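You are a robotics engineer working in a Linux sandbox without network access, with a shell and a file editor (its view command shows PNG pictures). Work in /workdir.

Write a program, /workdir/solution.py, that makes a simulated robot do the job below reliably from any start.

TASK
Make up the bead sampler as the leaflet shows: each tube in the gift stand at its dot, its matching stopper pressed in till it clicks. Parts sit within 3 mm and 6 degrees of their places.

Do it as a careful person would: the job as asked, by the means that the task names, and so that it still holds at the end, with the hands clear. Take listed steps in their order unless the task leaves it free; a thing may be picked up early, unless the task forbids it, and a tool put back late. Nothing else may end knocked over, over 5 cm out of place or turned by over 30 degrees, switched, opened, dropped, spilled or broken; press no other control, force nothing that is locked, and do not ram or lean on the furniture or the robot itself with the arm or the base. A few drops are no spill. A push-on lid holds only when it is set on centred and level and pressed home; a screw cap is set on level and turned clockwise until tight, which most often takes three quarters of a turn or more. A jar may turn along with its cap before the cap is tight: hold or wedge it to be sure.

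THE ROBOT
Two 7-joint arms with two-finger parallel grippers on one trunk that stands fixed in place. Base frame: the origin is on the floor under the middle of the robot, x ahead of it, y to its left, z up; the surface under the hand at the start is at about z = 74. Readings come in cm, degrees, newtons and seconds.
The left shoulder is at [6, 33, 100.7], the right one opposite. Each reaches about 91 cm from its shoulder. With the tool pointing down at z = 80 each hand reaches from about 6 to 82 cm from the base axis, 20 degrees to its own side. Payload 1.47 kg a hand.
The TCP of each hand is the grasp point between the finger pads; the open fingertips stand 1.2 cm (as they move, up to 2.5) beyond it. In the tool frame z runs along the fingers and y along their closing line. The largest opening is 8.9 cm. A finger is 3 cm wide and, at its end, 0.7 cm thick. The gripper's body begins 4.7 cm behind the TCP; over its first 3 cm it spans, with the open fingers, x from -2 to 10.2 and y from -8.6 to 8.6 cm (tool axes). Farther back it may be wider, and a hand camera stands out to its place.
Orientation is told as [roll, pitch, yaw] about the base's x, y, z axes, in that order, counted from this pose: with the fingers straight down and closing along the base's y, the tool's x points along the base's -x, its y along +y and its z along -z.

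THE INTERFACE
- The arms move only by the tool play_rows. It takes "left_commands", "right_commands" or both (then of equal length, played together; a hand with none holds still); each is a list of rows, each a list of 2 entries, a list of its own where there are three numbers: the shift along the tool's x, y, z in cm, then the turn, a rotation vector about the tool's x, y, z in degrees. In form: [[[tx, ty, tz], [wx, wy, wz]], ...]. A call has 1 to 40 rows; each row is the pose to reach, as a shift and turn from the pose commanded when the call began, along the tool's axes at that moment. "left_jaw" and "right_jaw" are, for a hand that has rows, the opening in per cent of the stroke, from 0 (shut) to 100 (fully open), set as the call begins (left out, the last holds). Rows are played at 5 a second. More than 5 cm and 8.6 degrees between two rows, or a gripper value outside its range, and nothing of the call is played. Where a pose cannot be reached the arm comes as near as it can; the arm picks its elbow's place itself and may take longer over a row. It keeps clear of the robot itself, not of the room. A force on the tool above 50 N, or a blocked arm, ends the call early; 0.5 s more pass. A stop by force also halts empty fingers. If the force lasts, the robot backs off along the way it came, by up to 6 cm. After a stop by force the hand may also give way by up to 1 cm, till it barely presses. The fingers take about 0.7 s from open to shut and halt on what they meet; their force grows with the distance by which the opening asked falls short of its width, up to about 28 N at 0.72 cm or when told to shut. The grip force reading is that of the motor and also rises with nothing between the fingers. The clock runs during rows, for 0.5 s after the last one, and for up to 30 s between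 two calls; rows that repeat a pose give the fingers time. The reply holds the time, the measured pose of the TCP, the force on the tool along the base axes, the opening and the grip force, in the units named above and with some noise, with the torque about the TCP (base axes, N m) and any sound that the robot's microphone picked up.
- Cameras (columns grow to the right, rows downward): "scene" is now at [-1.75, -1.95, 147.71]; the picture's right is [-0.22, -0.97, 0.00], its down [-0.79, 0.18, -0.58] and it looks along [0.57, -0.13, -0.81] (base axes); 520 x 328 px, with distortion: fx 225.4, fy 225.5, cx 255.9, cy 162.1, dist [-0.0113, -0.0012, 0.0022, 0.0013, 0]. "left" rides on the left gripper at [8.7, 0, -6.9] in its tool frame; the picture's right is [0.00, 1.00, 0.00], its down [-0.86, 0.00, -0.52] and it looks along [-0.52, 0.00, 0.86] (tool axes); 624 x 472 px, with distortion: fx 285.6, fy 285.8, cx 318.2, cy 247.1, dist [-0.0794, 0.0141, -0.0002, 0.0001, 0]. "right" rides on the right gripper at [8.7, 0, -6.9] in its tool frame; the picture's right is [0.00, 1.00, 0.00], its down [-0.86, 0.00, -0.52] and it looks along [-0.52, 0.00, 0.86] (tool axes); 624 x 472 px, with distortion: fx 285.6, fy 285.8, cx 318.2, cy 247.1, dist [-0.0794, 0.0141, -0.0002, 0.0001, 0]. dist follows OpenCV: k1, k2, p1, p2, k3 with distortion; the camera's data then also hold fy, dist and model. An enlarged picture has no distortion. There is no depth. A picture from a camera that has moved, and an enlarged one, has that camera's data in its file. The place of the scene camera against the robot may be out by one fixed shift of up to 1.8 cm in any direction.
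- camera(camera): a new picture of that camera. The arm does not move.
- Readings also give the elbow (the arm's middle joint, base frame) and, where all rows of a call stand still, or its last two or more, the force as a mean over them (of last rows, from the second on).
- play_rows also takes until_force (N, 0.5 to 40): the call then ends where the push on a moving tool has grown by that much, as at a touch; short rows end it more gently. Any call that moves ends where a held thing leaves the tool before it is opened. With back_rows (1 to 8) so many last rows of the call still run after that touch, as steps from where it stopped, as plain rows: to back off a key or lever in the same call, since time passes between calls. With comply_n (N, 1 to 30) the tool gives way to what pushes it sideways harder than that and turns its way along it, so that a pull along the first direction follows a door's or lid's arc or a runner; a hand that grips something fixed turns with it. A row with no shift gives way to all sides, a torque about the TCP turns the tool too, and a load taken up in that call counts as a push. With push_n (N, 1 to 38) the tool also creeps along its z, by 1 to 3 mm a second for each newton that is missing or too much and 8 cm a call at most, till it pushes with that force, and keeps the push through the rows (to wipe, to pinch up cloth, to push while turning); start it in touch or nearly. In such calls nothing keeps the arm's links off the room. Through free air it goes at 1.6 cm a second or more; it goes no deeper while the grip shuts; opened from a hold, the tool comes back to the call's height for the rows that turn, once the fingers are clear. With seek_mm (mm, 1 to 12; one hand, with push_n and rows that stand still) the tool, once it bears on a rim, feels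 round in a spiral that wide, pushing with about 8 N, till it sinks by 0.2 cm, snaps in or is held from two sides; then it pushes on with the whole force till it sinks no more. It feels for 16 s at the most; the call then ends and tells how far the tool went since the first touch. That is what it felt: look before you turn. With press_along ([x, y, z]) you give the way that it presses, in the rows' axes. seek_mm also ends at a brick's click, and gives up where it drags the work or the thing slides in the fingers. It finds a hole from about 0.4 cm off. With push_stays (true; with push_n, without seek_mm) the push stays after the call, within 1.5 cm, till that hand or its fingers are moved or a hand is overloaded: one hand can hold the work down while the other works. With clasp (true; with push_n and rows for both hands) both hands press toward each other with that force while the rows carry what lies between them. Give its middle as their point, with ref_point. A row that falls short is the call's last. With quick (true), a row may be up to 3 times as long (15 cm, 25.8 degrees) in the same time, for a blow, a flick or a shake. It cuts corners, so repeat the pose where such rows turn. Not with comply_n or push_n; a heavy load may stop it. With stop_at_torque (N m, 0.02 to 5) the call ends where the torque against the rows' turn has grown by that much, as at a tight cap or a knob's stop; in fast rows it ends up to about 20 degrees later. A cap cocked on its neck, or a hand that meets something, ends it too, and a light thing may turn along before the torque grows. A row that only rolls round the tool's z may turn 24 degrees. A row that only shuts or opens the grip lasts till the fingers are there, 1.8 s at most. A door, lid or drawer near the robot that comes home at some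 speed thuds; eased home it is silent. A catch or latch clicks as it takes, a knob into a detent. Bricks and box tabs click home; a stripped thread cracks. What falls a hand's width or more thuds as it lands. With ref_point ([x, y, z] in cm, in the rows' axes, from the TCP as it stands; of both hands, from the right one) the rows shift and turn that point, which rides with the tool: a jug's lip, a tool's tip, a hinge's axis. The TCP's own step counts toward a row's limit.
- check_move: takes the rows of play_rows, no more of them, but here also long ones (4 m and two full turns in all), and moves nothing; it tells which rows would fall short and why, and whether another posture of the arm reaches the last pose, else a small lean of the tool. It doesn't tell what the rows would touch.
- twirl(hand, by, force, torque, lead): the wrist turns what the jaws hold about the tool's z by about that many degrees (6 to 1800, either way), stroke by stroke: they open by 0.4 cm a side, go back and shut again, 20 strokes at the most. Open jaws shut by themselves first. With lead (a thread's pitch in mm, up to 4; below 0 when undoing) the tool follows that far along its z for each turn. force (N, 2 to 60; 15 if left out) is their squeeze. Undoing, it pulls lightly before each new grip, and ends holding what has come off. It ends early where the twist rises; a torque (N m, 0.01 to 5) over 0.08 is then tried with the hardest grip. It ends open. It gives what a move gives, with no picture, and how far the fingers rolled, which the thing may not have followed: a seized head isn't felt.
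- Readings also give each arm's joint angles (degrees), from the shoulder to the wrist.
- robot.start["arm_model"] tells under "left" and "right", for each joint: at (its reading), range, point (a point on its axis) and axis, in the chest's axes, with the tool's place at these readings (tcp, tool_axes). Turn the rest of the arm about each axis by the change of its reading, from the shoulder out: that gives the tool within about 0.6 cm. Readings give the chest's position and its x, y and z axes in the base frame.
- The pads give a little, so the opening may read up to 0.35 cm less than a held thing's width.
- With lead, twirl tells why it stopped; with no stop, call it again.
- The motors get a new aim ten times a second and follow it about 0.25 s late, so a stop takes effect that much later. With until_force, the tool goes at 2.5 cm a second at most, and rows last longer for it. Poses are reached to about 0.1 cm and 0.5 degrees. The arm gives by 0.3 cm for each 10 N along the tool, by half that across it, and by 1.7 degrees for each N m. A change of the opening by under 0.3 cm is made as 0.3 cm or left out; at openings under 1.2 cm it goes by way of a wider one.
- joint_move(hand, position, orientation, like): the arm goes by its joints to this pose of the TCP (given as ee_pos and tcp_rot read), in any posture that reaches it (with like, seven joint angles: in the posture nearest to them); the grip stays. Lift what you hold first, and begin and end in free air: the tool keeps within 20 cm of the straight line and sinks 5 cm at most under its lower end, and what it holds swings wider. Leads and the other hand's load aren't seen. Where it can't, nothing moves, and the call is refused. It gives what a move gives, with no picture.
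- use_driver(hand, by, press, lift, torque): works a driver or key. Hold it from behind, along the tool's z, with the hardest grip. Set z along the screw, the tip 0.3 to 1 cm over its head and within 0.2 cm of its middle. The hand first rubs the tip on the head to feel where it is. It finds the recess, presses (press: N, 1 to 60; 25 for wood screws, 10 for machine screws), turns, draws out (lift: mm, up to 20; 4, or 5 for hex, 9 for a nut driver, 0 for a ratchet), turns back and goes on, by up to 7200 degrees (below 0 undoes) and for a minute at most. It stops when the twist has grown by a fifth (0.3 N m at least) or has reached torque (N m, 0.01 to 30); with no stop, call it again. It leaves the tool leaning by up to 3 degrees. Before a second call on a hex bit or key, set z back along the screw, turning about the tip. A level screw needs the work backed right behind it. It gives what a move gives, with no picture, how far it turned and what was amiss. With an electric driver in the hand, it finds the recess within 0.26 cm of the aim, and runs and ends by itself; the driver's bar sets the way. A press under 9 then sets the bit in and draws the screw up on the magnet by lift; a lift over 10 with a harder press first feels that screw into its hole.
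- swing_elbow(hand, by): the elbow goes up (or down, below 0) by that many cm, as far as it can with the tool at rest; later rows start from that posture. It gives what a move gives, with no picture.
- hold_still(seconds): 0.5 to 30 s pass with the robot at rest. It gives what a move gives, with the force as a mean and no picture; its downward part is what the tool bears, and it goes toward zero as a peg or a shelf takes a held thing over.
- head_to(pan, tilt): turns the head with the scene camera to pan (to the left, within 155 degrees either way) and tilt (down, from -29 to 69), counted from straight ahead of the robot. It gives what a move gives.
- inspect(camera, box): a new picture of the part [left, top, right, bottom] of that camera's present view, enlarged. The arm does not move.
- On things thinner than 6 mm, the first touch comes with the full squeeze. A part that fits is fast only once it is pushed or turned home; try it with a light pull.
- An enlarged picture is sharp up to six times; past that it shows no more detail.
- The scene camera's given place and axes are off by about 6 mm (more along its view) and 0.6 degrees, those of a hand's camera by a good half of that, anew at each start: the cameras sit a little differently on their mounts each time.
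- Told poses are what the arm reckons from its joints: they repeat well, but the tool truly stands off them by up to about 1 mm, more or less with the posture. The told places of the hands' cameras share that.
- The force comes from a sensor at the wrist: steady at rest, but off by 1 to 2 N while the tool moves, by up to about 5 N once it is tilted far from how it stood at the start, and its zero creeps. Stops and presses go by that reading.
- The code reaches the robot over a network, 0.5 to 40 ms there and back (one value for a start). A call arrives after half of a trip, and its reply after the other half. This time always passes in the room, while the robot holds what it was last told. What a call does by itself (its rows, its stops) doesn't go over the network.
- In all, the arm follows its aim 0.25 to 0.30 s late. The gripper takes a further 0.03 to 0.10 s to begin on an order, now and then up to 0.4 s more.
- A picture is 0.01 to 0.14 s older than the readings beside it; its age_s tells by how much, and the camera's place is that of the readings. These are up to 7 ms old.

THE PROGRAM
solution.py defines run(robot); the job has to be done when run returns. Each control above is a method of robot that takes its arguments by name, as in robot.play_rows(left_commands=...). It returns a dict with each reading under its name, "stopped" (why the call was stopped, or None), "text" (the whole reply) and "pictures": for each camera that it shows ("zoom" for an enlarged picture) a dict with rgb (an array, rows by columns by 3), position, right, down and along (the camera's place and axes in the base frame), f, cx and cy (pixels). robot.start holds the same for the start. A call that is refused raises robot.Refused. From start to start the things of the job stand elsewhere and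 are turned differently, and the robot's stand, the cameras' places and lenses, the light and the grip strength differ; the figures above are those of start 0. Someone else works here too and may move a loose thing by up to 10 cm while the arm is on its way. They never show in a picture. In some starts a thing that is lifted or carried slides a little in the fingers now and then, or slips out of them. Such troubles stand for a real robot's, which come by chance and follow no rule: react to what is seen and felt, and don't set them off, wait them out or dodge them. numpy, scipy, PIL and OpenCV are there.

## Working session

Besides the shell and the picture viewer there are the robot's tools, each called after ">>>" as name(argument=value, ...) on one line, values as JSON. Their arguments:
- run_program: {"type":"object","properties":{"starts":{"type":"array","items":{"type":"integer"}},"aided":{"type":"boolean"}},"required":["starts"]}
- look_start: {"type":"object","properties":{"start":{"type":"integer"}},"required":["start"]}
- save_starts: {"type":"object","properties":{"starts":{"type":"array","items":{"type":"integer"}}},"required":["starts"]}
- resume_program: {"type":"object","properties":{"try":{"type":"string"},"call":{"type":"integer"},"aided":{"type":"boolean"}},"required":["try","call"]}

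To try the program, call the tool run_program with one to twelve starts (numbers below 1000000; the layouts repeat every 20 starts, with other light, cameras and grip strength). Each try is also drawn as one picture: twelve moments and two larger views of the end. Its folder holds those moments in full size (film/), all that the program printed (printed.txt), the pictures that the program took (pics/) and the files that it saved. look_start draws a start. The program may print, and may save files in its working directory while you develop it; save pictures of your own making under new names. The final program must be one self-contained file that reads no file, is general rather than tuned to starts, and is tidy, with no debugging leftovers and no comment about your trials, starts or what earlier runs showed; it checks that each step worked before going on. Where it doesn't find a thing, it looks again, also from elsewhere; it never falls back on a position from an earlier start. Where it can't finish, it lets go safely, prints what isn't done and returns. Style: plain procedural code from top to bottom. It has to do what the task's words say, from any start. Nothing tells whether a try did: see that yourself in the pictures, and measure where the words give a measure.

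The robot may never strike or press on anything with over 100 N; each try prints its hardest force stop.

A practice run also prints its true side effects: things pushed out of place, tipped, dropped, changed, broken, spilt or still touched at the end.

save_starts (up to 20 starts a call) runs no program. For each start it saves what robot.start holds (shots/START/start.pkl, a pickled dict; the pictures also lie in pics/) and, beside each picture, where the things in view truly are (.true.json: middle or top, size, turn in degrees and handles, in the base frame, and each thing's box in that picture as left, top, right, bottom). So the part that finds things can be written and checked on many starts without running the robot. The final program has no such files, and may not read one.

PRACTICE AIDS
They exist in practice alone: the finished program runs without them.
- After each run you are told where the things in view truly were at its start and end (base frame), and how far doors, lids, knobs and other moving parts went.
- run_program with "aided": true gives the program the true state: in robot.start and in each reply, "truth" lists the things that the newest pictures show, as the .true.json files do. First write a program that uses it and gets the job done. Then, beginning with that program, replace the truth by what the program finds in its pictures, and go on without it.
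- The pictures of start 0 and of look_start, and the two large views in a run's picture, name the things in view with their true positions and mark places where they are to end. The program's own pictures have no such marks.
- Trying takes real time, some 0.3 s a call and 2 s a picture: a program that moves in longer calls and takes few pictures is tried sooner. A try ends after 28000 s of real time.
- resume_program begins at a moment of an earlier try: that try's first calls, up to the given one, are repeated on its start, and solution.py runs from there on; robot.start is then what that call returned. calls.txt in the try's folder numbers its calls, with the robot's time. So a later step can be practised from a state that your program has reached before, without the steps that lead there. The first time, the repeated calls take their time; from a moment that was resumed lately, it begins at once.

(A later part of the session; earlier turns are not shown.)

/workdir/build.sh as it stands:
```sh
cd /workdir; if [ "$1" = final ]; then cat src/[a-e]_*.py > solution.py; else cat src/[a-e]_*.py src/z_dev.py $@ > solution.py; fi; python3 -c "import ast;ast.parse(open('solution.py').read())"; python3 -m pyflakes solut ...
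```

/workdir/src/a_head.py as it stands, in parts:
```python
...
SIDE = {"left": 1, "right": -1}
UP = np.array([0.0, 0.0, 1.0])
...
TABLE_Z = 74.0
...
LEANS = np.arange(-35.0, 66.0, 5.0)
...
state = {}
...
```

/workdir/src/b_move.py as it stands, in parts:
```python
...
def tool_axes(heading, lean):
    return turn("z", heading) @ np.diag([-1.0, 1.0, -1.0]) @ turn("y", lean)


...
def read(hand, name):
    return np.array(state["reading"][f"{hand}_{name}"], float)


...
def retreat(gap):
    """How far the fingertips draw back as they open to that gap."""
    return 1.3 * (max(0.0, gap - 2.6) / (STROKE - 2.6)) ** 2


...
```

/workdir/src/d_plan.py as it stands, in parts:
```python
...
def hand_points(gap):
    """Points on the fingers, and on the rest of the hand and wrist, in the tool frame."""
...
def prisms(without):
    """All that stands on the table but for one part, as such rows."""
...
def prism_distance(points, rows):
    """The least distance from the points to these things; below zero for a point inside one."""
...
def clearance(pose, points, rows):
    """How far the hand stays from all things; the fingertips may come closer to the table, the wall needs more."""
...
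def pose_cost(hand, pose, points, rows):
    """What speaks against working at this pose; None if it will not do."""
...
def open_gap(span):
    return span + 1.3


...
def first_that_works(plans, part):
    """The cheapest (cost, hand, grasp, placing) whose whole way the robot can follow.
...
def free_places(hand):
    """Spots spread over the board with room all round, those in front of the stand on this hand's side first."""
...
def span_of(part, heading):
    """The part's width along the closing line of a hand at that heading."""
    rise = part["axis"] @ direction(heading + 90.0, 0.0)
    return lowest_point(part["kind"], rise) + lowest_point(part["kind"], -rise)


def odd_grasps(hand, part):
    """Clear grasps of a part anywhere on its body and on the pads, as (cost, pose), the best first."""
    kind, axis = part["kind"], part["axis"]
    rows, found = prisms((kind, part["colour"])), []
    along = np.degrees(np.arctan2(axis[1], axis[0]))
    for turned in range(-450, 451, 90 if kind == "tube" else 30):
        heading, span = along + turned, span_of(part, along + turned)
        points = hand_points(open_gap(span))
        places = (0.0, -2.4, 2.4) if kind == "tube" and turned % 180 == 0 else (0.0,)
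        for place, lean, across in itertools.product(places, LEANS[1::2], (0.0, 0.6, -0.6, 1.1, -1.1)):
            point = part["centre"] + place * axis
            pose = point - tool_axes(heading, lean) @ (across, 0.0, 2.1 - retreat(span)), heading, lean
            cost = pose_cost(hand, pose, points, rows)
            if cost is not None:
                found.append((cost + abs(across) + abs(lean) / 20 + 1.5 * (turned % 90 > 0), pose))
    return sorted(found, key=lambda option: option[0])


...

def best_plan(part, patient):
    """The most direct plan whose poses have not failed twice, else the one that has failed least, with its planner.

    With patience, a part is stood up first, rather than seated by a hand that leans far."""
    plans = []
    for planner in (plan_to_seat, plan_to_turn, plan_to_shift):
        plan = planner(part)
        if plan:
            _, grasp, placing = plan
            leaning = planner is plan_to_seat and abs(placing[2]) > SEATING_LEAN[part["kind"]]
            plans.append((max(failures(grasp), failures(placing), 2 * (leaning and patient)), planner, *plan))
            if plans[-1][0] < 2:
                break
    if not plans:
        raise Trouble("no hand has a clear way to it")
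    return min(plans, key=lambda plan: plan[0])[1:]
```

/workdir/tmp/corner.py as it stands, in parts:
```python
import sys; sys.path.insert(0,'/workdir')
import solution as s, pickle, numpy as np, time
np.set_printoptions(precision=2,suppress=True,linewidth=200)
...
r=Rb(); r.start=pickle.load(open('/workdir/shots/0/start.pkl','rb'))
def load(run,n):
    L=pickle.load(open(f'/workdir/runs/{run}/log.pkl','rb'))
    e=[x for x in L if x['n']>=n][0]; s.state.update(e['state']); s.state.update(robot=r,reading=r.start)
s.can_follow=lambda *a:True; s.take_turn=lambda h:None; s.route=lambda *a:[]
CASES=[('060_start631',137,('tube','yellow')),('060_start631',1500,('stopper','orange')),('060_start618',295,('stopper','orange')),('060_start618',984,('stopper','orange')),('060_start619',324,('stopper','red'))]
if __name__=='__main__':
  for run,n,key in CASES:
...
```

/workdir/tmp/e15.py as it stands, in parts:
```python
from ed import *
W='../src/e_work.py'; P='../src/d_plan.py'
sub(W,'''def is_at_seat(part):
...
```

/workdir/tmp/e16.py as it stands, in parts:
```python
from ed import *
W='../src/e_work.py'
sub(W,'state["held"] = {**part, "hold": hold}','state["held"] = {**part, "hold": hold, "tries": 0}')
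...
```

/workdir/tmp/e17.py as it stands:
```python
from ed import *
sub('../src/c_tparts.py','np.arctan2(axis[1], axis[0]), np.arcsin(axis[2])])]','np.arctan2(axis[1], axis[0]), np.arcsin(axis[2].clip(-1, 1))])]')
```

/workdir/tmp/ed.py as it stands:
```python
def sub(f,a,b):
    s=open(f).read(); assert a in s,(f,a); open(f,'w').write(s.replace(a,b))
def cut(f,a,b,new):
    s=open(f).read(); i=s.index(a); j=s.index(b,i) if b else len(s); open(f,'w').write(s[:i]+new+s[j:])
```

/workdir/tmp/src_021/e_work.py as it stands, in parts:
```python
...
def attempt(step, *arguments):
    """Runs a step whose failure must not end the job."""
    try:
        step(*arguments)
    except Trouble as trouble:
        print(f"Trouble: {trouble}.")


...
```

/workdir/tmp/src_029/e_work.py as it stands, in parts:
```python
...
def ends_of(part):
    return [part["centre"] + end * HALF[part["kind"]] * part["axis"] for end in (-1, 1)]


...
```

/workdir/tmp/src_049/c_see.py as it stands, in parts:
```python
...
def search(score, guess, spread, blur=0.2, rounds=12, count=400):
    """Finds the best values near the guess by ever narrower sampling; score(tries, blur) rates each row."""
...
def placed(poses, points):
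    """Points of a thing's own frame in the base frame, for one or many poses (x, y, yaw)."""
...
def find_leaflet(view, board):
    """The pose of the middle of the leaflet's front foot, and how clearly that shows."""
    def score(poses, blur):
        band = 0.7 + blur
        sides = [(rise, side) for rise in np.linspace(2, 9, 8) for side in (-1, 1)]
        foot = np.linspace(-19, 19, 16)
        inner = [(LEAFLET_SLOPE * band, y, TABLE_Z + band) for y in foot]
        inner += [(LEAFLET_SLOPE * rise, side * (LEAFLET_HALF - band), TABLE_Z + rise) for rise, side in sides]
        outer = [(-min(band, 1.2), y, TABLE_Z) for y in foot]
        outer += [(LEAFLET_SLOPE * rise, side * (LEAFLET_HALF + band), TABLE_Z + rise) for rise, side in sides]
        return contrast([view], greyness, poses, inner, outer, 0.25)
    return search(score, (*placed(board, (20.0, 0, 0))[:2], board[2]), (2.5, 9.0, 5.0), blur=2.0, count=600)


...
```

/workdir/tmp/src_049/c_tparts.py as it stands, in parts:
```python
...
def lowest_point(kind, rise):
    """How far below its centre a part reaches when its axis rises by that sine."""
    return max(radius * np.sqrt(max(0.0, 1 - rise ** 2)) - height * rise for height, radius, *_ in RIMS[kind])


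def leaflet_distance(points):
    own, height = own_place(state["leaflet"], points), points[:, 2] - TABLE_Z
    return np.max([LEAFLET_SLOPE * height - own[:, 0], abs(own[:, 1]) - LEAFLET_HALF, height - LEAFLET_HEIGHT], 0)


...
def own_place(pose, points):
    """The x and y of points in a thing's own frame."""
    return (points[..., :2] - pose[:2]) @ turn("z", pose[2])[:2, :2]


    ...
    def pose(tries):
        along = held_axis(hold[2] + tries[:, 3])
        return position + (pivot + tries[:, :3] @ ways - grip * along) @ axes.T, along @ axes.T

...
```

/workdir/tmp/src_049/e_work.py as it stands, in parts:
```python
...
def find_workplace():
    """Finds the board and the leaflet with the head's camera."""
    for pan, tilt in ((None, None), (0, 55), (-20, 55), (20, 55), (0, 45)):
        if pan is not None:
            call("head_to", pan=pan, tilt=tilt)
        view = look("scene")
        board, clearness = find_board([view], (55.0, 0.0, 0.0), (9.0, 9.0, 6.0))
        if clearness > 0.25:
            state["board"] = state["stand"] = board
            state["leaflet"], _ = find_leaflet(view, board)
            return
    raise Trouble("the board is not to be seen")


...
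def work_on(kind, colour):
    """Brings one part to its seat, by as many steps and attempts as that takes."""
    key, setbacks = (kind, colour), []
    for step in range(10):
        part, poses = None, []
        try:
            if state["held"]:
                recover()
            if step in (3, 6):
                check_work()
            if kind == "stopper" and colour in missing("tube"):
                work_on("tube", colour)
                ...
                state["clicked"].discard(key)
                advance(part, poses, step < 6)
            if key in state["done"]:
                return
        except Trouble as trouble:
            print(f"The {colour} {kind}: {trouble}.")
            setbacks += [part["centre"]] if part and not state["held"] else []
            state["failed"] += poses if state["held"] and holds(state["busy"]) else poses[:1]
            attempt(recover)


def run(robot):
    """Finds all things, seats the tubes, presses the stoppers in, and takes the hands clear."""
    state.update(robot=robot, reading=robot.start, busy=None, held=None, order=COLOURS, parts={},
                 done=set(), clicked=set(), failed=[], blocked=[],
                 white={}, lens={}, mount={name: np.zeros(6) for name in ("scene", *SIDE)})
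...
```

View /workdir/tmp/v631.png

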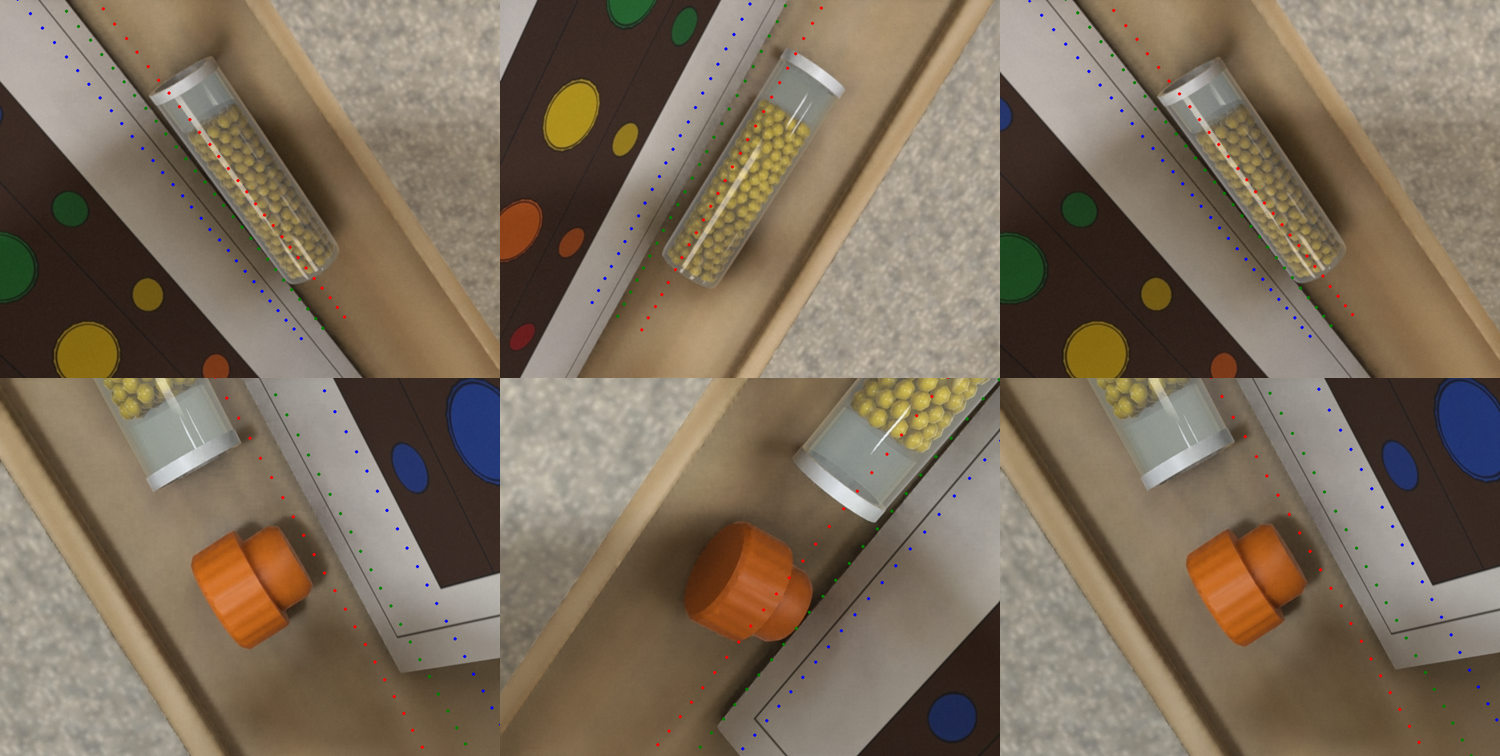

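```bash
cd /workdir/tmp; cat ed.py; python3 - <<'E'
from ed import *
sub('../src/e_work.py','''            state["leaflet"], _ = find_leaflet(view, board)
''','''            state["leaflet"] = find_leaflet(view, board)
''')
sub('../src/c_see.py','''    """The pose of the middle of the leaflet's front foot, and how clearly that shows."""''','''    """The pose of the middle of the leaflet's front foot, in the frame of the board as the same view shows that."""''')
sub('../src/c_see.py','''    return search(score, (*placed(board, (20.0, 0, 0))[:2], board[2]), (2.5, 9.0, 5.0), blur=2.0, count=600)
''','''    pose, _ = search(score, (*placed(board, (20.0, 0, 0))[:2], board[2]), (2.5, 9.0, 5.0), blur=2.0, count=600)
    return np.r_[own_place(board, pose), pose[2] - board[2]]
''')
sub('../src/c_tparts.py','''    own, height = own_place(state["leaflet"], points), points[:, 2] - TABLE_Z''','''    own, height = own_place(state["leaflet"], own_place(state["board"], points)), points[:, 2] - TABLE_Z''')
E
cd ..; sh build.sh final; python3 - <<'E'
import re
s=open('/workdir/tmp/corner.py').read()
s=s.replace("s.state.update(robot=r,reading=r.start)","""s.state.update(robot=r,reading=r.start)
    l=[l for l in open(f'/workdir/runs/{run}/printed.txt') if 'find_workplace' in l][0].split('[')
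    b,lf=(np.array([float(x) for x in re.findall(r'-?\\d+\\.?\\d*',t.split(']')[0])]) for t in l[1:3])
    if run<'061': s.state['leaflet']=np.r_[s.own_place(b,lf),lf[2]-b[2]]""").replace("import solution as s,","import re, solution as s,")
s=s.replace("('060_start631',1500,","('060_start631',1516,").replace("('060_start618',984,","('060_start618',961,")
open('/workdir/tmp/corner.py','w').write(s)
E
python3 tmp/corner.py
```

```text
def sub(f,a,b):
    s=open(f).read(); assert a in s,(f,a); open(f,'w').write(s.replace(a,b))
def cut(f,a,b,new):
    s=open(f).read(); i=s.index(a); j=s.index(b,i) if b else len(s); open(f,'w').write(s[:i]+new+s[j:])
060_start631 ('tube', 'yellow') [73.18  3.27 75.32] [-0.06 -1.    0.04] board [55.08  3.05 -0.17] stand [57.67  2.99  0.07] leaflet [20.43 10.93 -1.25]
  plain 97
    -3.40 right [72.97 -0.13 77.16] -273 -30.0 [ 8.27  5.54  1.02  2.39 -3.4 ]
    -3.40 right [72.97 -0.13 77.16] -93 30.0 [ 8.27  5.54  1.02  2.41 -3.4 ]
    -3.42 right [73.    0.22 77.41] -273 -35.0 [ 8.3   5.51  2.62  1.7  -3.42]
  odd 147
    0.82 left [71.87  3.34 76.43] -3 -10.0 [8.31 2.46 1.23 2.28 0.82]
    0.39 left [72.16  3.33 76.36] -3 -20.0 [8.22 0.99 1.38 1.92 0.39]
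    0.39 right [72.16  3.33 76.36] -3 -20.0 [8.22 0.99 1.38 1.92 0.39]
060_start631 ('stopper', 'orange') [72.73 -3.2  75.27] [-1.   -0.01  0.  ] board [55.08  3.05 -0.17] stand [57.77  3.13  0.35] leaflet [20.43 10.93 -1.25]
  plain 232
    -0.79 left [70.59 -3.22 76.69] 180 50.0 [-0.79 -0.47 -0.41  1.22  1.37]
    -0.79 right [72.38 -3.21 77.58] 0 -15.0 [-0.79  0.28  4.66  3.34  0.11]
    -0.80 left [70.88 -3.22 77.11] 180 55.0 [-0.8  -0.6   2.68  1.46  1.29]
  odd 228
    -0.49 left [71.67 -3.82 77.08] 210 50.0 [-0.39  0.23  1.09  1.61 -0.49]
    -0.56 left [71.63 -3.85 77.28] 210 60.0 [-0.27 -0.56  2.81  1.04 -0.23]
    -0.63 left [71.95 -3.66 77.47] 210 50.0 [-0.47  0.55  3.52  2.   -0.63]
060_start618 ('stopper', 'orange') [51.18 -3.15 80.08] [-0.37 -0.35  0.86] board [50.05  2.97 -0.17] stand [52.54  2.96 -0.3 ] leaflet [19.16 13.5   0.95]
  plain 470
    -0.69 left [51.01 -3.31 82.27] 44 0.0 [-0.69  0.37 27.41  8.37 16.25]
    -0.69 left [51.01 -3.31 82.47] 44 0.0 [-0.69  0.57 28.61  8.57 16.32]
    -0.69 left [51.01 -3.31 82.67] 44 0.0 [-0.69  0.77 29.81  8.77 16.4 ]
  odd 851
    -0.28 right [50.12 -2.84 82.18] -196 0.0 [-0.28  0.28 26.9   8.28 13.34]
    -0.28 left [50.12 -2.84 82.18] -16 0.0 [-0.28  0.28 26.9   8.28 18.22]
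    -0.28 left [50.12 -2.84 82.18] 164 0.0 [-0.28  0.28 26.9   8.28 13.34]Traceback (most recent call last):
  File "/workdir/tmp/corner.py", line 16, in <module>
    load(run,n); p=s.state['parts'][key]; print(run,key,p['centre'],p['axis'],'board',s.state['board'],'stand',s.state['stand'],'leaflet',s.state['leaflet'])
                   ~~~~~~~~~~~~~~~~^^^^^
KeyError: ('stopper', 'orange')
```

```bash
cd /workdir; python3 - <<'E'
s=open('/workdir/tmp/corner.py').read()
s=s.replace("def load(run,n):","def load(run,n,key):").replace("if x['n']>=n][0]","if x['n']>=n and key in x['state']['parts']][0]").replace("load(run,n);","load(run,n,key);")
s=s.replace("CASES=[('060_start631',137,('tube','yellow')),","CASES=[").replace("p=s.state['parts'][key];","p=s.state['parts'][key]; run=='060_start631' and s.state['parts'].pop(('tube','yellow'));").replace("961,","1203,")
open('/workdir/tmp/corner.py','w').write(s)
E
python3 tmp/corner.py
```

```text
060_start631 ('stopper', 'orange') [72.73 -3.2  75.27] [-1.   -0.01  0.  ] board [55.08  3.05 -0.17] stand [57.77  3.13  0.35] leaflet [20.43 10.93 -1.25]
  plain 232
    1.12 left [71.03 -3.22 77.12] 180 25.0 [7.43 2.36 1.32 2.52 1.12]
    1.12 right [71.03 -3.22 77.12] -180 25.0 [7.43 2.36 1.32 2.52 1.12]
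    0.94 left [71.18 -3.22 77.18] 180 30.0 [7.5  1.56 1.59 2.41 0.94]
  odd 228
    0.41 left [71.68 -3.21 77.09] 180 30.0 [7.98 2.02 1.06 2.33 0.41]
    0.41 right [71.68 -3.21 77.09] -180 30.0 [7.98 2.02 1.06 2.33 0.41]
    0.38 right [71.77 -3.21 77.24] 0 -10.0 [8.52 0.38 3.08 3.09 0.72]
060_start618 ('stopper', 'orange') [51.18 -3.15 80.08] [-0.37 -0.35  0.86] board [50.05  2.97 -0.17] stand [52.54  2.96 -0.3 ] leaflet [19.16 13.5   0.95]
  plain 470
    -0.69 left [51.01 -3.31 82.27] 44 0.0 [-0.69  0.37 27.41  8.37 16.25]
    -0.69 left [51.01 -3.31 82.47] 44 0.0 [-0.69  0.57 28.61  8.57 16.32]
    -0.69 left [51.01 -3.31 82.67] 44 0.0 [-0.69  0.77 29.81  8.77 16.4 ]
  odd 851
    -0.28 right [50.12 -2.84 82.18] -196 0.0 [-0.28  0.28 26.9   8.28 13.34]
    -0.28 left [50.12 -2.84 82.18] -16 0.0 [-0.28  0.28 26.9   8.28 18.22]
    -0.28 left [50.12 -2.84 82.18] 164 0.0 [-0.28  0.28 26.9   8.28 13.34]
060_start618 ('stopper', 'orange') [51.37 -3.02 79.87] [0. 0. 1.] board [50.05  2.97 -0.17] stand [52.51  2.93  0.12] leaflet [19.16 13.5   0.95]
  plain 6405
    -0.35 left [49.17 -3.02 81.01] 180 55.0 [-0.35  3.13 18.88  5.36 18.86]
    -0.36 left [51.46 -2.69 82.52] 75 0.0 [-0.36 -0.11 28.92  8.62 14.49]
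    -0.36 left [51.46 -2.69 82.52] 255 0.0 [-0.36 -0.11 28.92  8.62 14.49]
  odd 873
    -0.04 left [50.27 -3.02 81.97] 0 0.0 [-0.04  0.17 25.62  8.07 18.42]
    -0.04 left [50.27 -3.02 81.97] 180 0.0 [-0.04  0.17 25.62  8.07 13.05]
    -0.04 right [50.27 -3.02 81.97] -180 0.0 [-0.04  0.17 25.62  8.07 13.05]
060_start619 ('stopper', 'red') [62.3   7.33 76.16] [0. 0. 1.] board [55.04 -1.96  0.4 ] stand [57.76 -1.98 -0.05] leaflet [20.39 -2.73  5.19]
  plain 4317
    -0.07 left [62.2   7.33 78.92] 180 -15.0 [-0.07  2.18  5.49  4.63  1.79]
    -0.07 left [62.2   7.33 78.92] 0 15.0 [-0.07  1.24  5.49  4.63  7.4 ]
    -0.07 left [62.53  7.33 78.83] 180 -15.0 [-0.07  2.45  4.95  4.54  1.42]
  odd 569
    0.23 left [63.4   7.33 78.26] 180 0.0 [0.23 2.04 3.37 4.36 3.22]
    0.19 left [63.02  7.33 78.42] 180 10.0 [0.19 0.88 2.99 4.27 5.88]
    0.19 right [63.02  7.33 78.42] -180 10.0 [0.19 0.88 2.99 4.27 5.88]
```

```bash
cd /workdir/tmp; python3 - <<'E'
from ed import *
cut('../src/d_plan.py','def odd_grasps','def best_plan','''def odd_grasps(hand, part, rows):
    """Grasps of a part anywhere on its body and on the pads, clear of these things, as (cost, pose), the best first."""
    kind, axis, found = part["kind"], part["axis"], []
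    along = np.degrees(np.arctan2(axis[1], axis[0]))
    for turned in range(-450, 451, 90 if kind == "tube" else 30):
        heading, span = along + turned, span_of(part, along + turned)
        points = hand_points(open_gap(span))
        places = (0.0, -2.4, 2.4) if kind == "tube" and turned % 180 == 0 else (0.0,)
        for place, lean, across in itertools.product(places, LEANS[1::2], (0.0, 0.6, -0.6, 1.1, -1.1, 1.3, -1.3)):
            point = part["centre"] + place * axis
            pose = point - tool_axes(heading, lean) @ (across, 0.0, 2.1 - retreat(span)), heading, lean
            cost = pose_cost(hand, pose, points, rows)
            if cost is not None:
                found.append((cost + across ** 2 + abs(lean) / 20 + 1.5 * (turned % 90 > 0), pose))
    return sorted(found, key=lambda option: option[0])


def plan_to_shift(part):
    """A hand, a grasp and a placing that take a part out of a corner to a free spot, just as it lies; or None.

    Where no grasp is clear, the fingers may brush the things beside the part."""
    rows = prisms((part["kind"], part["colour"]))
    for brush in (0.0, 0.25, 0.5):
        plans = []
        for hand in SIDE:
            centres = np.array(free_places(hand)) + (lowest_point(part["kind"], part["axis"][2]) + 0.1) * UP
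            for grasp_cost, grasp in odd_grasps(hand, part, rows - (0, 0, 0, 0, 0, brush, 0))[:12]:
                points = hand_points(open_gap(span_of(part, grasp[1])))
                for rank, centre in enumerate(centres):
                    placing = grasp[0] + centre - part["centre"], *grasp[1:]
                    cost = pose_cost(hand, placing, points, rows)
                    room = prism_distance(np.array(ends_of({**part, "centre": centre})), rows)
                    if cost is not None and room > 2.0:
                        plans.append((grasp_cost + cost + rank / 4, hand, grasp, placing))
        plan = first_that_works(plans, part)
        if plan:
            return plan
    return None


''')
sub('../src/e_work.py','''    key, setbacks = (kind, colour), []
    for step in range(10):''','''    key, setbacks, dead_ends = (kind, colour), [], 0
    for step in range(10):''')
sub('../src/e_work.py','''            attempt(recover)


def run(''','''            attempt(recover)
            dead_ends += bool(part and not poses)
            if dead_ends == 4:
                return


def run(''')
E
cd ..; sh build.sh final; cat > tmp/corner2.py <<'E'
import sys; sys.path.insert(0,'/workdir/tmp')
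from corner import *
for run,n,key in [('060_start631',137,('tube','yellow'))]+CASES:
    load(run,n,key); p=s.state['parts'][key]; t=time.time(); pl=s.plan_to_shift(p)
    print(run,key,p['centre'],pl and (pl[0],pl[1],s.clearance(pl[1],s.hand_points(s.open_gap(s.span_of(p,pl[1][1]))),s.prisms(key))),time.time()-t)
E
python3 tmp/corner2.py; grep -n "DROP" -A4 runs/060_start631/printed.txt | head -30 | cut -c1-160;  grep -n "DROP" -A6 runs/060_start618/printed.txt | cut -c1-160 | head -60
```

```text
060_start631 ('tube', 'yellow') [73.18  3.27 75.32] ('left', (array([71.87,  3.34, 76.43]), np.float64(-3.4205035355901003), np.float64(-10.0)), np.float64(0.8189268065721365)) 1.1459639072418213
060_start631 ('stopper', 'orange') [72.73 -3.2  75.27] None 4.99019193649292
060_start618 ('stopper', 'orange') [51.18 -3.15 80.08] ('left', (array([49.92, -3.46, 82.18]), np.float64(193.6047619434647), np.float64(0.0)), np.float64(-0.08323395722518523)) 7.788335800170898
060_start618 ('stopper', 'orange') [51.37 -3.02 79.87] ('left', (array([50.07, -3.02, 81.97]), np.float64(180.0), np.float64(0.0)), np.float64(0.15690535318881893)) 5.214231967926025
060_start619 ('stopper', 'red') [62.3   7.33 76.16] ('left', (array([63.6 ,  7.33, 78.26]), np.float64(180.0), np.float64(0.0)), np.float64(0.433795312782006)) 2.304851770401001
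22:DROP ('tube', 'blue') [59.33  5.45 90.85]
23-The blue tube: test drop.
24-  #63 106s look_into blue tube [59.38  5.45 82.56] ax[0. 0. 1.] o0.81 t0.83 m1.69 TRUE ([59.3, 5.3, 82.5], 0) [1.1]
25-  #64 106s plan_to_seat (left, ([59.38  5.45 86.16], 90.00, 0.00), ([57.92 -5.32 83.35], 90.00, 0.00)) [1.8]
26-  #66 111s refit pick_up blue tube [59.39  5.44 82.56] ax[0. 0. 1.] o0.89 t0.56 m1.56 [0.1]
--
51:DROP ('tube', 'yellow') [57.6   3.82 90.92]
52-The yellow tube: test drop.
53-  #121 192s closest_fit yellow tube [58.19  1.32 79.73] ax[0. 0. 1.] o0.09 t0.00 m0.00 [3.0]
54-  #121 192s look_into yellow tube [58.19  1.32 79.73] ax[0. 0. 1.] o0.09 t0.00 m0.00 TRUE ([73.1, 3.2, 75.1], 90) [3.1]
55-  #129 208s search_views yellow tube [73.    3.39 75.19] ax[-0.04 -1.   -0.02] o0.38 t0.29 m0.29 [10.9]
--
166:DROP ('tube', 'orange') [56.58 13.93 90.93]
167-The orange tube: test drop.
168-  #488 1091s look_into orange tube [56.61 13.92 82.57] ax[0. 0. 1.] o0.76 t0.60 m1.31 TRUE ([56.5, 13.8, 82.5], 0) [1.7]
169-  #489 1091s plan_to_seat (left, ([56.61 13.92 86.17], 90.00, 0.00), ([58.08  7.18 83.35], 90.00, 0.00)) [1.6]
170-  #491 1095s refit pick_up orange tube [56.58 13.92 82.57] ax[0. 0. 1.] o0.82 t0.62 m1.48 [0.1]
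--
472:DROP ('stopper', 'red') [50.49 -8.22 88.68]
473-      #1440 heard: thud
474-The red stopper: test drop.
475-  #1447 3475s look_into red stopper [50.25 -8.35 76.28] ax[0. 0. 1.] o0.83 t0.98 m1.08 TRUE ([50.3, -8.4, 76.2], 0) [0.5]
476-  #1450 3486s plan_to_seat (left, ([50.25 -8.35 78.53], 30.00, 0.00), ([58.07 11.4  85.9 ], 90.00, -0.14)) [6.6]
--
495:DROP ('stopper', 'orange') [59.49 -1.05 88.73]
496-      #1489 heard: thud
497-The orange stopper: test drop.
498-  #1496 3562s closest_fit orange stopper [59.5  -1.07 76.25] ax[0. 0. 1.] o0.00 t0.00 m0.00 [3.6]
499-  #1496 3562s look_into orange stopper [59.5  -1.07 76.25] ax[0. 0. 1.] o0.00 t0.00 m0.00 TRUE ([72.8, -3.3, 75.2], 90) [3.8]
--
33:DROP ('tube', 'green') [53.04 -1.2  88.88]
34-      #75 heard: thud
35-The green tube: test drop.
36-  #82 153s look_into green tube [52.97 -1.23 79.83] ax[0. 0. 1.] o0.86 t0.75 m1.73 TRUE ([53.0, -1.2, 79.7], 0) [0.4]
37-  #88 162s look_into yellow tube [42.18 19.38 78.99] ax[0. 0. 1.] o0.77 t0.45 m1.16 TRUE ([42.2, 19.3, 78.9], 0) [0.4]
38-  #89 162s plan_to_seat (left, ([42.18 19.38 82.59], 90.00, 0.00), ([52.96  3.02 83.35], 90.00, 0.00)) [1.4]
39-  #91 168s lower False [ 0.04 -0.01  0.02] F[-0.2  0.3  0.2] [0.0]
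--
43:DROP ('tube', 'yellow') [50.82  6.29 90.83]
44-The yellow tube: test drop.
45-  #109 194s look_into yellow tube [45.85  6.49 77.16] ax[-0.97  0.   -0.24] o0.58 t0.73 m0.98 TRUE ([45.8, 6.4, 77.1], 102) [4.3]
46-  #109 194s plan_to_seat None [0.6]
47-  #110 194s plan_to_turn (left, ([43.38  6.5  78.19], 179.72, 5.00), ([40.66 13.57 78.14], 60.00, -8.63)) [3.8]
48-  #112 209s lower False [ 0.06  0.06 -0.04] F[ 0.1 -0.1 -0.1] [0.0]
49-  #113 209s refit pick_up yellow tube [45.73  6.45 77.17] ax[-0.97 -0.   -0.26] o0.55 t0.70 m0.89 [0.1]
--
85:DROP ('tube', 'orange') [45.8  18.66 90.86]
86-      #189 heard: thud
87-The orange tube: test drop.
88-  #196 352s look_into orange tube [45.88 18.73 78.93] ax[0. 0. 1.] o0.80 t0.28 m0.96 TRUE ([45.9, 18.6, 78.9], 0) [2.0]
89-  #197 352s plan_to_seat (left, ([45.88 18.73 82.53], 90.00, 0.00), ([53.    7.23 83.35], 90.00, 0.00)) [1.6]
90-  #199 359s lower False [ 0.02 -0.11  0.08] F[-0.3  0.3  0.5] [0.0]
91-  #200 359s refit pick_up orange tube [45.8  18.66 78.92] ax[0. 0. 1.] o0.77 t0.31 m0.97 [0.1]
--
136:DROP ('stopper', 'orange') [51.34 -2.97 88.75]
137-The orange stopper: test drop.
138-  #293 497s look_into orange stopper [51.18 -3.15 80.08] ax[-0.37 -0.35  0.86] o0.78 t0.92 m0.96 TRUE ([51.2, -3.0, 80.1], 32) [9.8]
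139-  #293 497s plan_to_seat None [0.7]
140-  #293 497s plan_to_turn None [1.3]
141-  #293 497s plan_to_shift None [1.6]
142-The orange stopper: no hand has a clear way to it.
--
270:DROP ('stopper', 'green') [53.53 -4.65 88.85]
271-The green stopper: test drop.
272-  #723 1397s closest_fit green stopper [53.34 -1.29 83.21] ax[ 0.67 -0.01 -0.74] o0.54 t0.25 m0.29 [8.8]
273-  #723 1397s look_into green stopper [53.34 -1.29 83.21] ax[ 0.67 -0.01 -0.74] o0.54 t0.25 m0.29 TRUE ([67.3, 31.6, 75.0], 180) [9.1]
274-  #731 1417s search_views green stopper [67.22 31.95 74.69] ax[-0.26 -0.89  0.39] o0.77 t0.73 m0.77 [1.6]
275-  #737 1429s look_into green stopper [67.31 31.67 75.15] ax[-0. -0. -1.] o0.86 t0.91 m1.09 TRUE ([67.3, 31.6, 75.0], 180) [0.8]
276-  #737 1429s plan_to_seat None [4.5]
--
329:DROP ('stopper', 'blue') [44.31 -9.81 88.7 ]
330-      #835 heard: thud
331-The blue stopper: test drop.
332-  #842 1656s look_into blue stopper [44.41 -9.9  76.26] ax[0. 0. 1.] o0.81 t0.98 m1.04 TRUE ([44.4, -9.8, 76.2], 0) [0.7]
333-  #843 1656s plan_to_seat (right, ([44.41 -9.9  78.51], -90.00, 0.00), ([52.98 -5.46 85.9 ], -90.00, 0.20)) [2.5]
334-  #845 1664s lower False [ 0.01  0.02 -0.03] F[-1.1 -0.4  0.5] [0.0]
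335-  #846 1664s refit pick_up blue stopper [44.35 -9.89 76.26] ax[0. 0. 1.] o0.80 t0.97 m1.02 [0.1]
```

```bash
cd /workdir; sh build.sh; sed -n '280,294p' runs/060_start618/calls.txt | tr '\n' ';'; echo; sed -n '108,122p' runs/060_start631/calls.txt | tr '\n' ';'; echo; grep -n "DROP ('stopper', 'red')" -A5 runs/060_start619/printed.txt | cut -c1-150; sed -n '310,326p' runs/060_start619/calls.txt | tr '\n' ';'
```

```text
280 471.8 s play_rows;281 474.4 s play_rows;282 475.8 s play_rows;283 477.5 s play_rows;284 481.3 s play_rows;285 482.3 s joint_move;286 486.4 s play_rows;287 486.4 s inspect;288 488.2 s play_rows;289 488.2 s inspect;290 495.3 s play_rows;291 495.3 s inspect;292 497.1 s play_rows;293 497.2 s inspect;294 509.4 s play_rows;
108 168.4 s inspect;109 169.5 s play_rows;110 172.3 s play_rows;111 172.3 s inspect;112 174.3 s play_rows;113 177.5 s play_rows;114 178.9 s play_rows;115 180.6 s play_rows;116 184.7 s play_rows;117 185.5 s joint_move;118 189.9 s play_rows;119 189.9 s inspect;120 192.4 s play_rows;121 192.4 s inspect;122 197.7 s play_rows;
146:DROP ('stopper', 'red') [63.75  9.02 88.7 ]
147-      #305 heard: thud
148-The red stopper: test drop.
149-  #312 527s find_stand (array([57.76, -1.98, -0.05]), 'roygb') [0.4]
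150-  #312 527s refit check_work red tube [58.14  6.45 79.79] ax[0. 0. 1.] o0.91 t0.63 m1.72 [0.1]
151-  #312 527s refit check_work orange tube [58.13  2.19 79.82] ax[0. 0. 1.] o0.88 t0.74 m1.78 [0.1]
310 524.8 s camera;311 526.8 s play_rows;312 526.8 s camera;313 531.3 s play_rows;314 532.1 s joint_move;315 535.7 s play_rows;316 535.7 s inspect;317 537.6 s play_rows;318 537.6 s inspect;319 543.8 s play_rows;320 543.8 s inspect;321 545.5 s play_rows;322 545.6 s inspect;323 568.9 s play_rows;324 569.8 s joint_move;325 573.7 s play_rows;326 573.7 s inspect;
```

>>> resume_program(try="060_start631", call=117, aided=true)

```text
start 631: the program crashed; ended at 186 s after 0 calls; force stops 0; side effects: none; picture: runs/062_start631/film.png
truly, at the start (base frame, cm): red bead tube middle [64.8, 25.0, 78.9], turned -162.0 degrees; orange bead tube middle [52.1, 33.1, 78.9], turned 114.0 degrees; yellow bead tube middle [45.5, 25.8, 78.9], turned -173.0 degrees; green bead tube middle [64.6, 18.4, 78.9], turned -58.0 degrees; blue bead tube middle [64.3, 38.7, 77.7], turned -158.0 degrees; red stopper middle [44.6, -22.9, 76.2], turned -119.0 degrees; orange stopper middle [62.4, -16.7, 76.2], turned 155.0 degrees; yellow stopper middle [54.8, -18.4, 76.2], turned 82.0 degrees; green stopper middle [59.7, -25.0, 76.2], turned 134.0 degrees; blue stopper middle [41.1, -12.7, 76.2], turned 169.0 degrees; walnut gift stand middle [57.5, 3.0, 77.0], turned -90.0 degrees; cream project board middle [55.0, 3.0, 75.8], turned -90.0 degrees
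truly, at the end (base frame, cm): red bead tube middle [64.8, 25.0, 78.9], turned -162.0 degrees; orange bead tube middle [52.1, 33.1, 78.9], turned 114.0 degrees; yellow bead tube middle [73.1, 3.2, 75.1], turned 177.0 degrees; green bead tube middle [58.0, -1.2, 79.7], turned -57.0 degrees; blue bead tube middle [58.1, -5.4, 79.7], turned -162.0 degrees; red stopper middle [44.6, -22.9, 76.2], turned -119.0 degrees; orange stopper middle [62.4, -16.7, 76.2], turned 155.0 degrees; yellow stopper middle [54.8, -18.4, 76.2], turned 82.0 degrees; green stopper middle [59.7, -25.0, 76.2], turned 134.0 degrees; blue stopper middle [41.1, -12.7, 76.2], turned 169.0 degrees
Traceback (most recent call last):
  File "solution.py", line 1982, in run
    try: _run(robot)
         ~~~~^^^^^^^
  File "solution.py", line 1896, in run
    picture = robot.start["pictures"][hand]
              ~~~~~~~~~~~~~~~~~~~~~~~^^^^^^
KeyError: 'left'

Traceback (most recent call last):
  File "solution.py", line 1982, in run
    try: _run(robot)
         ~~~~^^^^^^^
  File "solution.py", line 1896, in run
    picture = robot.start["pictures"][hand]
              ~~~~~~~~~~~~~~~~~~~~~~~^^^^^^
KeyError: 'left'
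```

>>> resume_program(try="060_start618", call=285, aided=true)

```text
start 618: the program crashed; ended at 482 s after 0 calls; force stops 0; side effects: none; picture: runs/063_start618/film.png
truly, at the start (base frame, cm): red bead tube middle [56.5, 26.5, 79.2], turned -90.0 degrees; orange bead tube middle [40.6, 26.9, 78.9], turned 97.0 degrees; yellow bead tube middle [42.2, 19.3, 78.9], turned 143.0 degrees; green bead tube middle [56.5, 21.0, 79.2], turned -90.0 degrees; blue bead tube middle [56.5, 32.0, 79.2], turned -90.0 degrees; red stopper middle [41.2, -26.5, 76.2], turned -149.0 degrees; orange stopper middle [48.5, -19.1, 76.2], turned -116.0 degrees; yellow stopper middle [54.5, -20.9, 76.2], turned -106.0 degrees; green stopper middle [57.9, -25.3, 76.2], turned -74.0 degrees; blue stopper middle [36.4, -13.1, 76.2], turned -133.0 degrees; walnut gift stand middle [52.5, 3.0, 77.0], turned -90.0 degrees; cream project board middle [50.0, 3.0, 75.8], turned -90.0 degrees
truly, at the end (base frame, cm): red bead tube middle [52.9, 11.3, 79.7], turned -91.0 degrees; orange bead tube middle [52.9, 7.3, 79.7], turned 106.0 degrees; yellow bead tube middle [53.0, 3.0, 79.7], turned -139.0 degrees; green bead tube middle [53.0, -1.2, 79.7], turned -90.0 degrees; blue bead tube middle [53.0, -5.5, 79.7], turned -90.0 degrees; red stopper middle [52.9, 11.3, 83.7], turned -149.0 degrees; orange stopper middle [51.2, -3.0, 80.1], turned -120.0 degrees; yellow stopper middle [54.5, -20.9, 76.2], turned -106.0 degrees; green stopper middle [57.9, -25.3, 76.2], turned -74.0 degrees; blue stopper middle [36.4, -13.1, 76.2], turned -133.0 degrees
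Traceback (most recent call last):
  File "solution.py", line 1982, in run
    try: _run(robot)
         ~~~~^^^^^^^
  File "solution.py", line 1896, in run
    picture = robot.start["pictures"][hand]
              ~~~~~~~~~~~~~~~~~~~~~~~^^^^^^
KeyError: 'left'

Traceback (most recent call last):
  File "solution.py", line 1982, in run
    try: _run(robot)
         ~~~~^^^^^^^
  File "solution.py", line 1896, in run
    picture = robot.start["pictures"][hand]
              ~~~~~~~~~~~~~~~~~~~~~~~^^^^^^
KeyError: 'left'
```

```bash
cd /workdir; ls tmp/*.py | tr '\n' ' '; grep -l "resum\|robot.start *=" tmp/*.py src/*.py; python3 - <<'E'
import pickle,numpy as np
a=[pickle.load(open(f'/workdir/shots/{k}/start.pkl','rb'))['arm_model'] for k in (0,11,18)]
for m in a: print(np.round(m['right']['point'][0],2),np.round(m['right']['at'],1),np.round(m['right']['tcp'],2))
E
```

```text
tmp/chroma.py tmp/corner.py tmp/corner2.py tmp/drop.py tmp/ds.py tmp/e1.py tmp/e10.py tmp/e11.py tmp/e12.py tmp/e13.py tmp/e14.py tmp/e15.py tmp/e16.py tmp/e17.py tmp/e2.py tmp/e3.py tmp/e4.py tmp/e5.py tmp/e6.py tmp/e7.py tmp/e8.py tmp/e9.py tmp/ed.py tmp/elb.py tmp/exp1.py tmp/final_042.py tmp/final_049.py tmp/final_061.py tmp/geo.py tmp/ikm.py tmp/inc.py tmp/j3.py tmp/jx.py tmp/leaf.py tmp/lint.py tmp/lows.py tmp/mkres.py tmp/mont.py tmp/off.py tmp/pair.py tmp/paths.py tmp/pic.py tmp/push.py tmp/rep.py tmp/res.py tmp/rims.py tmp/rims2.py tmp/slips.py tmp/stress.py tmp/t1.py tmp/t10.py tmp/t11.py tmp/t12.py tmp/t13.py tmp/t14.py tmp/t15.py tmp/t16.py tmp/t17.py tmp/t18.py tmp/t19.py tmp/t2.py tmp/t20.py tmp/t21.py tmp/t22.py tmp/t23.py tmp/t24.py tmp/t25.py tmp/t26.py tmp/t27.py tmp/t28.py tmp/t29.py tmp/t3.py tmp/t4.py tmp/t5.py tmp/t6.py tmp/t7.py tmp/t8.py tmp/t9.py tmp/tr.py tmp/vp.py tmp/weak.py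 tmp/wound.py tmp/mkres.py
[  6. -33.   0.] [  81.1  -29.   -50.1  126.4  -22.8   74.4 -138.8] [ 42.19 -19.     0.27]
[  6. -33.   0.] [ 2.360e+01 -1.600e+00  4.100e+00  1.080e+02  1.000e-01  7.360e+01
 -1.524e+02] [ 47.69 -11.1    2.48]
[  6. -33.   0.] [  83.3  -19.9  -51.3  121.8  -16.3   71.7 -141.1] [ 43.6  -15.36   0.24]
```

```bash
cd /workdir; cat tmp/mkres.py; cut -c1-200 tmp/res.py | head -30
```

```text
# mkres.py run call 'code' -> solution.py that resumes with the state logged at/before that call
import sys,pickle,base64,zlib,json,subprocess,numpy as np
run,n,code=sys.argv[1],int(sys.argv[2]),sys.argv[3]
L=pickle.load(open(f'/workdir/runs/{run}/log.pkl','rb'))
before=[l for l in L if l['n']<=n]; after=[l for l in L if l['n']>n]
l=after[0] if len(sys.argv)>4 and after else before[-1]
st=l['state']; print('state of',l['n'],st['busy'],st['held'] and st['held']['colour'],len(st['done']))
s0=pickle.load(open(f"/workdir/shots/{int(run.split('start')[1].split('_')[0])%20}/start.pkl",'rb'))
pics={h:{**{k:v for k,v in json.load(open(f'/workdir/runs/{run}/pics/000_{h}.json')).items() if k in('f','cx','cy')},'rgb':np.zeros(s0['pictures'][h]['rgb'].shape,np.uint8)} for h in('left','right')}
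blob=base64.b64encode(zlib.compress(pickle.dumps((st,s0['arm_model'],pics)))).decode()
open('/workdir/tmp/res.py','w').write(f'''
import base64,zlib
def _run(robot):
    st,am,pics=_p.loads(zlib.decompress(base64.b64decode("{blob}")))
    state.update(st); state.update(robot=robot,reading=dict(robot.start)); robot.start['arm_model']=am; robot.start['pictures']=pics; _N[0]={n}
'''+''.join('    '+x+'\n' for x in code.split('\n')))
subprocess.run('sh /workdir/build.sh tmp/res.py',shell=True)

import base64,zlib
def _run(robot):
    st,am,pics=_p.loads(zlib.decompress(base64.b64decode("eJzt2HmUVfV9APBhGXADUdGwaMTl6KgBFwwgAu/BiJdmCkWCWhGKM8wb3ozPmXHmjYJLUBNEzKOoc03qkkZF2xqjaOKapr4niho1JhZ7FE3dkIMWVHI8esR4Su9bZkHWnvSctud8Pn/w7r
    state.update(st); state.update(robot=robot,reading=dict(robot.start)); robot.start['arm_model']=am; robot.start['pictures']=pics; _N[0]=175
    work_on("stopper","orange")
```

```bash
cd /workdir; python3 tmp/mkres.py 060_start631 117 'b=np.array([53.93,2.65,0.46]); lf=state["leaflet"]; state["leaflet"]=np.r_[own_place(b,lf),lf[2]-b[2]]
work_on("tube","yellow"); print(state["done"]); attempt(park,state["busy"])' after
```

```text
state of 119 right None 2
```

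>>> resume_program(try="060_start631", call=117, aided=true)

```text
start 631: the program ran to its end; ended at 373 s after 77 calls; force stops 0; side effects: none; picture: runs/064_start631/film.png
truly, at the start (base frame, cm): red bead tube middle [64.8, 25.0, 78.9], turned -162.0 degrees; orange bead tube middle [52.1, 33.1, 78.9], turned 114.0 degrees; yellow bead tube middle [45.5, 25.8, 78.9], turned -173.0 degrees; green bead tube middle [64.6, 18.4, 78.9], turned -58.0 degrees; blue bead tube middle [64.3, 38.7, 77.7], turned -158.0 degrees; red stopper middle [44.6, -22.9, 76.2], turned -119.0 degrees; orange stopper middle [62.4, -16.7, 76.2], turned 155.0 degrees; yellow stopper middle [54.8, -18.4, 76.2], turned 82.0 degrees; green stopper middle [59.7, -25.0, 76.2], turned 134.0 degrees; blue stopper middle [41.1, -12.7, 76.2], turned 169.0 degrees; walnut gift stand middle [57.5, 3.0, 77.0], turned -90.0 degrees; cream project board middle [55.0, 3.0, 75.8], turned -90.0 degrees
truly, at the end (base frame, cm): red bead tube middle [64.8, 25.0, 78.9], turned -162.0 degrees; orange bead tube middle [52.1, 33.1, 78.9], turned 115.0 degrees; yellow bead tube middle [58.0, 3.0, 79.7], turned 13.0 degrees; green bead tube middle [58.0, -1.2, 79.7], turned -57.0 degrees; blue bead tube middle [58.1, -5.4, 79.7], turned -162.0 degrees; red stopper middle [44.6, -22.9, 76.2], turned -119.0 degrees; orange stopper middle [62.4, -16.7, 76.2], turned 155.0 degrees; yellow stopper middle [54.8, -18.4, 76.2], turned 82.0 degrees; green stopper middle [59.7, -25.0, 76.2], turned 135.0 degrees; blue stopper middle [41.1, -12.7, 76.2], turned 169.0 degrees
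```

```bash
cd /workdir; grep -v '^ *$' runs/064_start631/printed.txt | cut -c1-190; grep find_workplace runs/060_start618/printed.txt runs/060_start619/printed.txt;  python3 tmp/mkres.py 060_start618 285 'state["leaflet"]=np.array([19.16,13.5,0.95])
work_on("stopper","orange"); print(state["done"]); attempt(park,state["busy"])' after
```

```text
  #121 192s closest_fit yellow tube [53.17  6.28 77.47] ax[-0.52  0.84  0.13] o0.35 t0.35 m0.27 [4.6]
  #121 192s look_into yellow tube [53.17  6.28 77.47] ax[-0.52  0.84  0.13] o0.35 t0.35 m0.27 TRUE ([73.1, 3.2, 75.1], 90) [4.8]
  #129 209s search_views yellow tube [72.85  3.23 75.54] ax[-0.06 -1.    0.08] o0.44 t0.31 m0.40 [25.3]
  #135 248s look_into yellow tube [73.18  3.27 75.3 ] ax[-0.06 -1.    0.03] o0.54 t0.35 m0.62 TRUE ([73.1, 3.2, 75.1], 90) [3.8]
  #135 248s plan_to_seat None [0.2]
  #135 248s plan_to_turn None [0.5]
  #139 259s plan_to_shift (right, ([72.17  3.33 76.34], -3.26, -20.00), ([46.17 -2.67 77.52], -3.26, -20.00)) [1.5]
  #141 267s lower False [ 0.   -0.06 -0.04] F[ 0.1 -0.1  0.4] [0.0]
  #143 271s lower False [-0.03  0.08  0.01] F[0.3 0.1 0.7] [0.0]
  #146 283s lower False [-0.   -0.    0.02] F[-0.1  0.   0. ] [0.0]
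  #147 287s lower True [0.06 0.11 1.72] F[0.2 0.3 0.3] [0.0]
  #153 294s look_into yellow tube [47.19 -2.59 76.26] ax[-0.05 -1.    0.02] o0.52 t0.88 m0.92 TRUE ([47.2, -2.7, 76.3], 90) [4.0]
  #154 294s plan_to_seat (right, ([47.04 -5.29 78.36], -273.11, -25.00), ([56.61  4.45 82.48], -225.00, 64.12)) [1.1]
  #155 294s plan_to_turn (right, ([47.03 -5.47 78.33], -273.11, -30.00), ([ 49.78 -16.36  81.76], -90.00, 59.12)) [1.1]
  #158 312s lower False [ 0.03  0.05 -0.11] F[0.2 0.2 0.1] [0.0]
  #159 312s refit pick_up yellow tube [47.11 -2.4  76.26] ax[-0.05 -1.   -0.  ] o0.79 t0.67 m1.45 [0.1]
  #161 316s lower False [-0.03  0.1  -0.03] F[0.3 0.1 0. ] [0.0]
  #162 316s fit_hold [-1.37  3.16 59.77] -> [-1.35  3.15 58.78] y-0.09 o0.76 [0.3]
  #166 331s lower False [-0.01 -0.   -0.01] F[0.2 0.5 0. ] [0.0]
  #167 331s fit_hold [-1.37  3.16 59.77] -> [-0.95  3.27 56.16] y-0.05 o0.82 [0.3]
  #169 334s lower True [ 0.09 -0.05  1.64] F[0.3 0.  0.5] [0.0]
  #175 341s look_into yellow tube [ 49.7  -14.63  79.08] ax[-0.    0.02  1.  ] o0.69 t0.55 m1.10 TRUE ([49.8, -14.7, 78.9], 0) [0.6]
  #176 341s plan_to_seat (right, ([ 49.69 -14.6   82.68], -90.00, 0.00), ([58.07  2.98 83.35], -90.00, 0.86)) [2.0]
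  #178 347s lower False [-0.02  0.05 -0.01] F[0.1 0.2 0.3] [0.0]
  #179 347s refit pick_up yellow tube [ 49.67 -14.64  79.07] ax[-0.    0.02  1.  ] o0.71 t0.47 m1.07 [0.1]
  #181 351s lower False [ 0.    0.01 -0.02] F[0.1 0.2 0.3] [0.0]
  #182 351s fit_hold [-0.07  3.58  1.16] -> [-0.08  3.64  0.45] y-0.02 o0.70 [0.2]
  #185 358s lower False [0.03 0.05 0.01] F[ 0.1  0.3 -0.2] [0.0]
  #186 358s fit_hold [-0.07  3.58  1.16] -> [-0.06  3.65  0.31] y-0.06 o0.80 [0.2]
  #186 358s see_opening [-0.12  0.09  0.  ] [0.1]
  #189 364s lower True [0.   0.02 0.55] F[0.3 0.4 0.6] [0.0]
  #192 367s refit seat_part yellow tube [57.89  3.12 79.8 ] ax[0. 0. 1.] o0.80 t0.70 m1.52 [0.1]
{('tube', 'blue'), ('tube', 'yellow'), ('tube', 'green')}
least elbow room (11.2, 130)
cpu 48 mem 300
runs/060_start618/printed.txt:  #4 5s find_workplace (array([51.66,  1.37, -0.2 ]), array([70.87, 14.8 ,  0.75])) [0.1]
runs/060_start619/printed.txt:  #3 4s find_workplace (array([55.38, -1.38, -0.39]), array([75.75, -4.25,  4.8 ])) [0.1]
state of 287 right None 6
```

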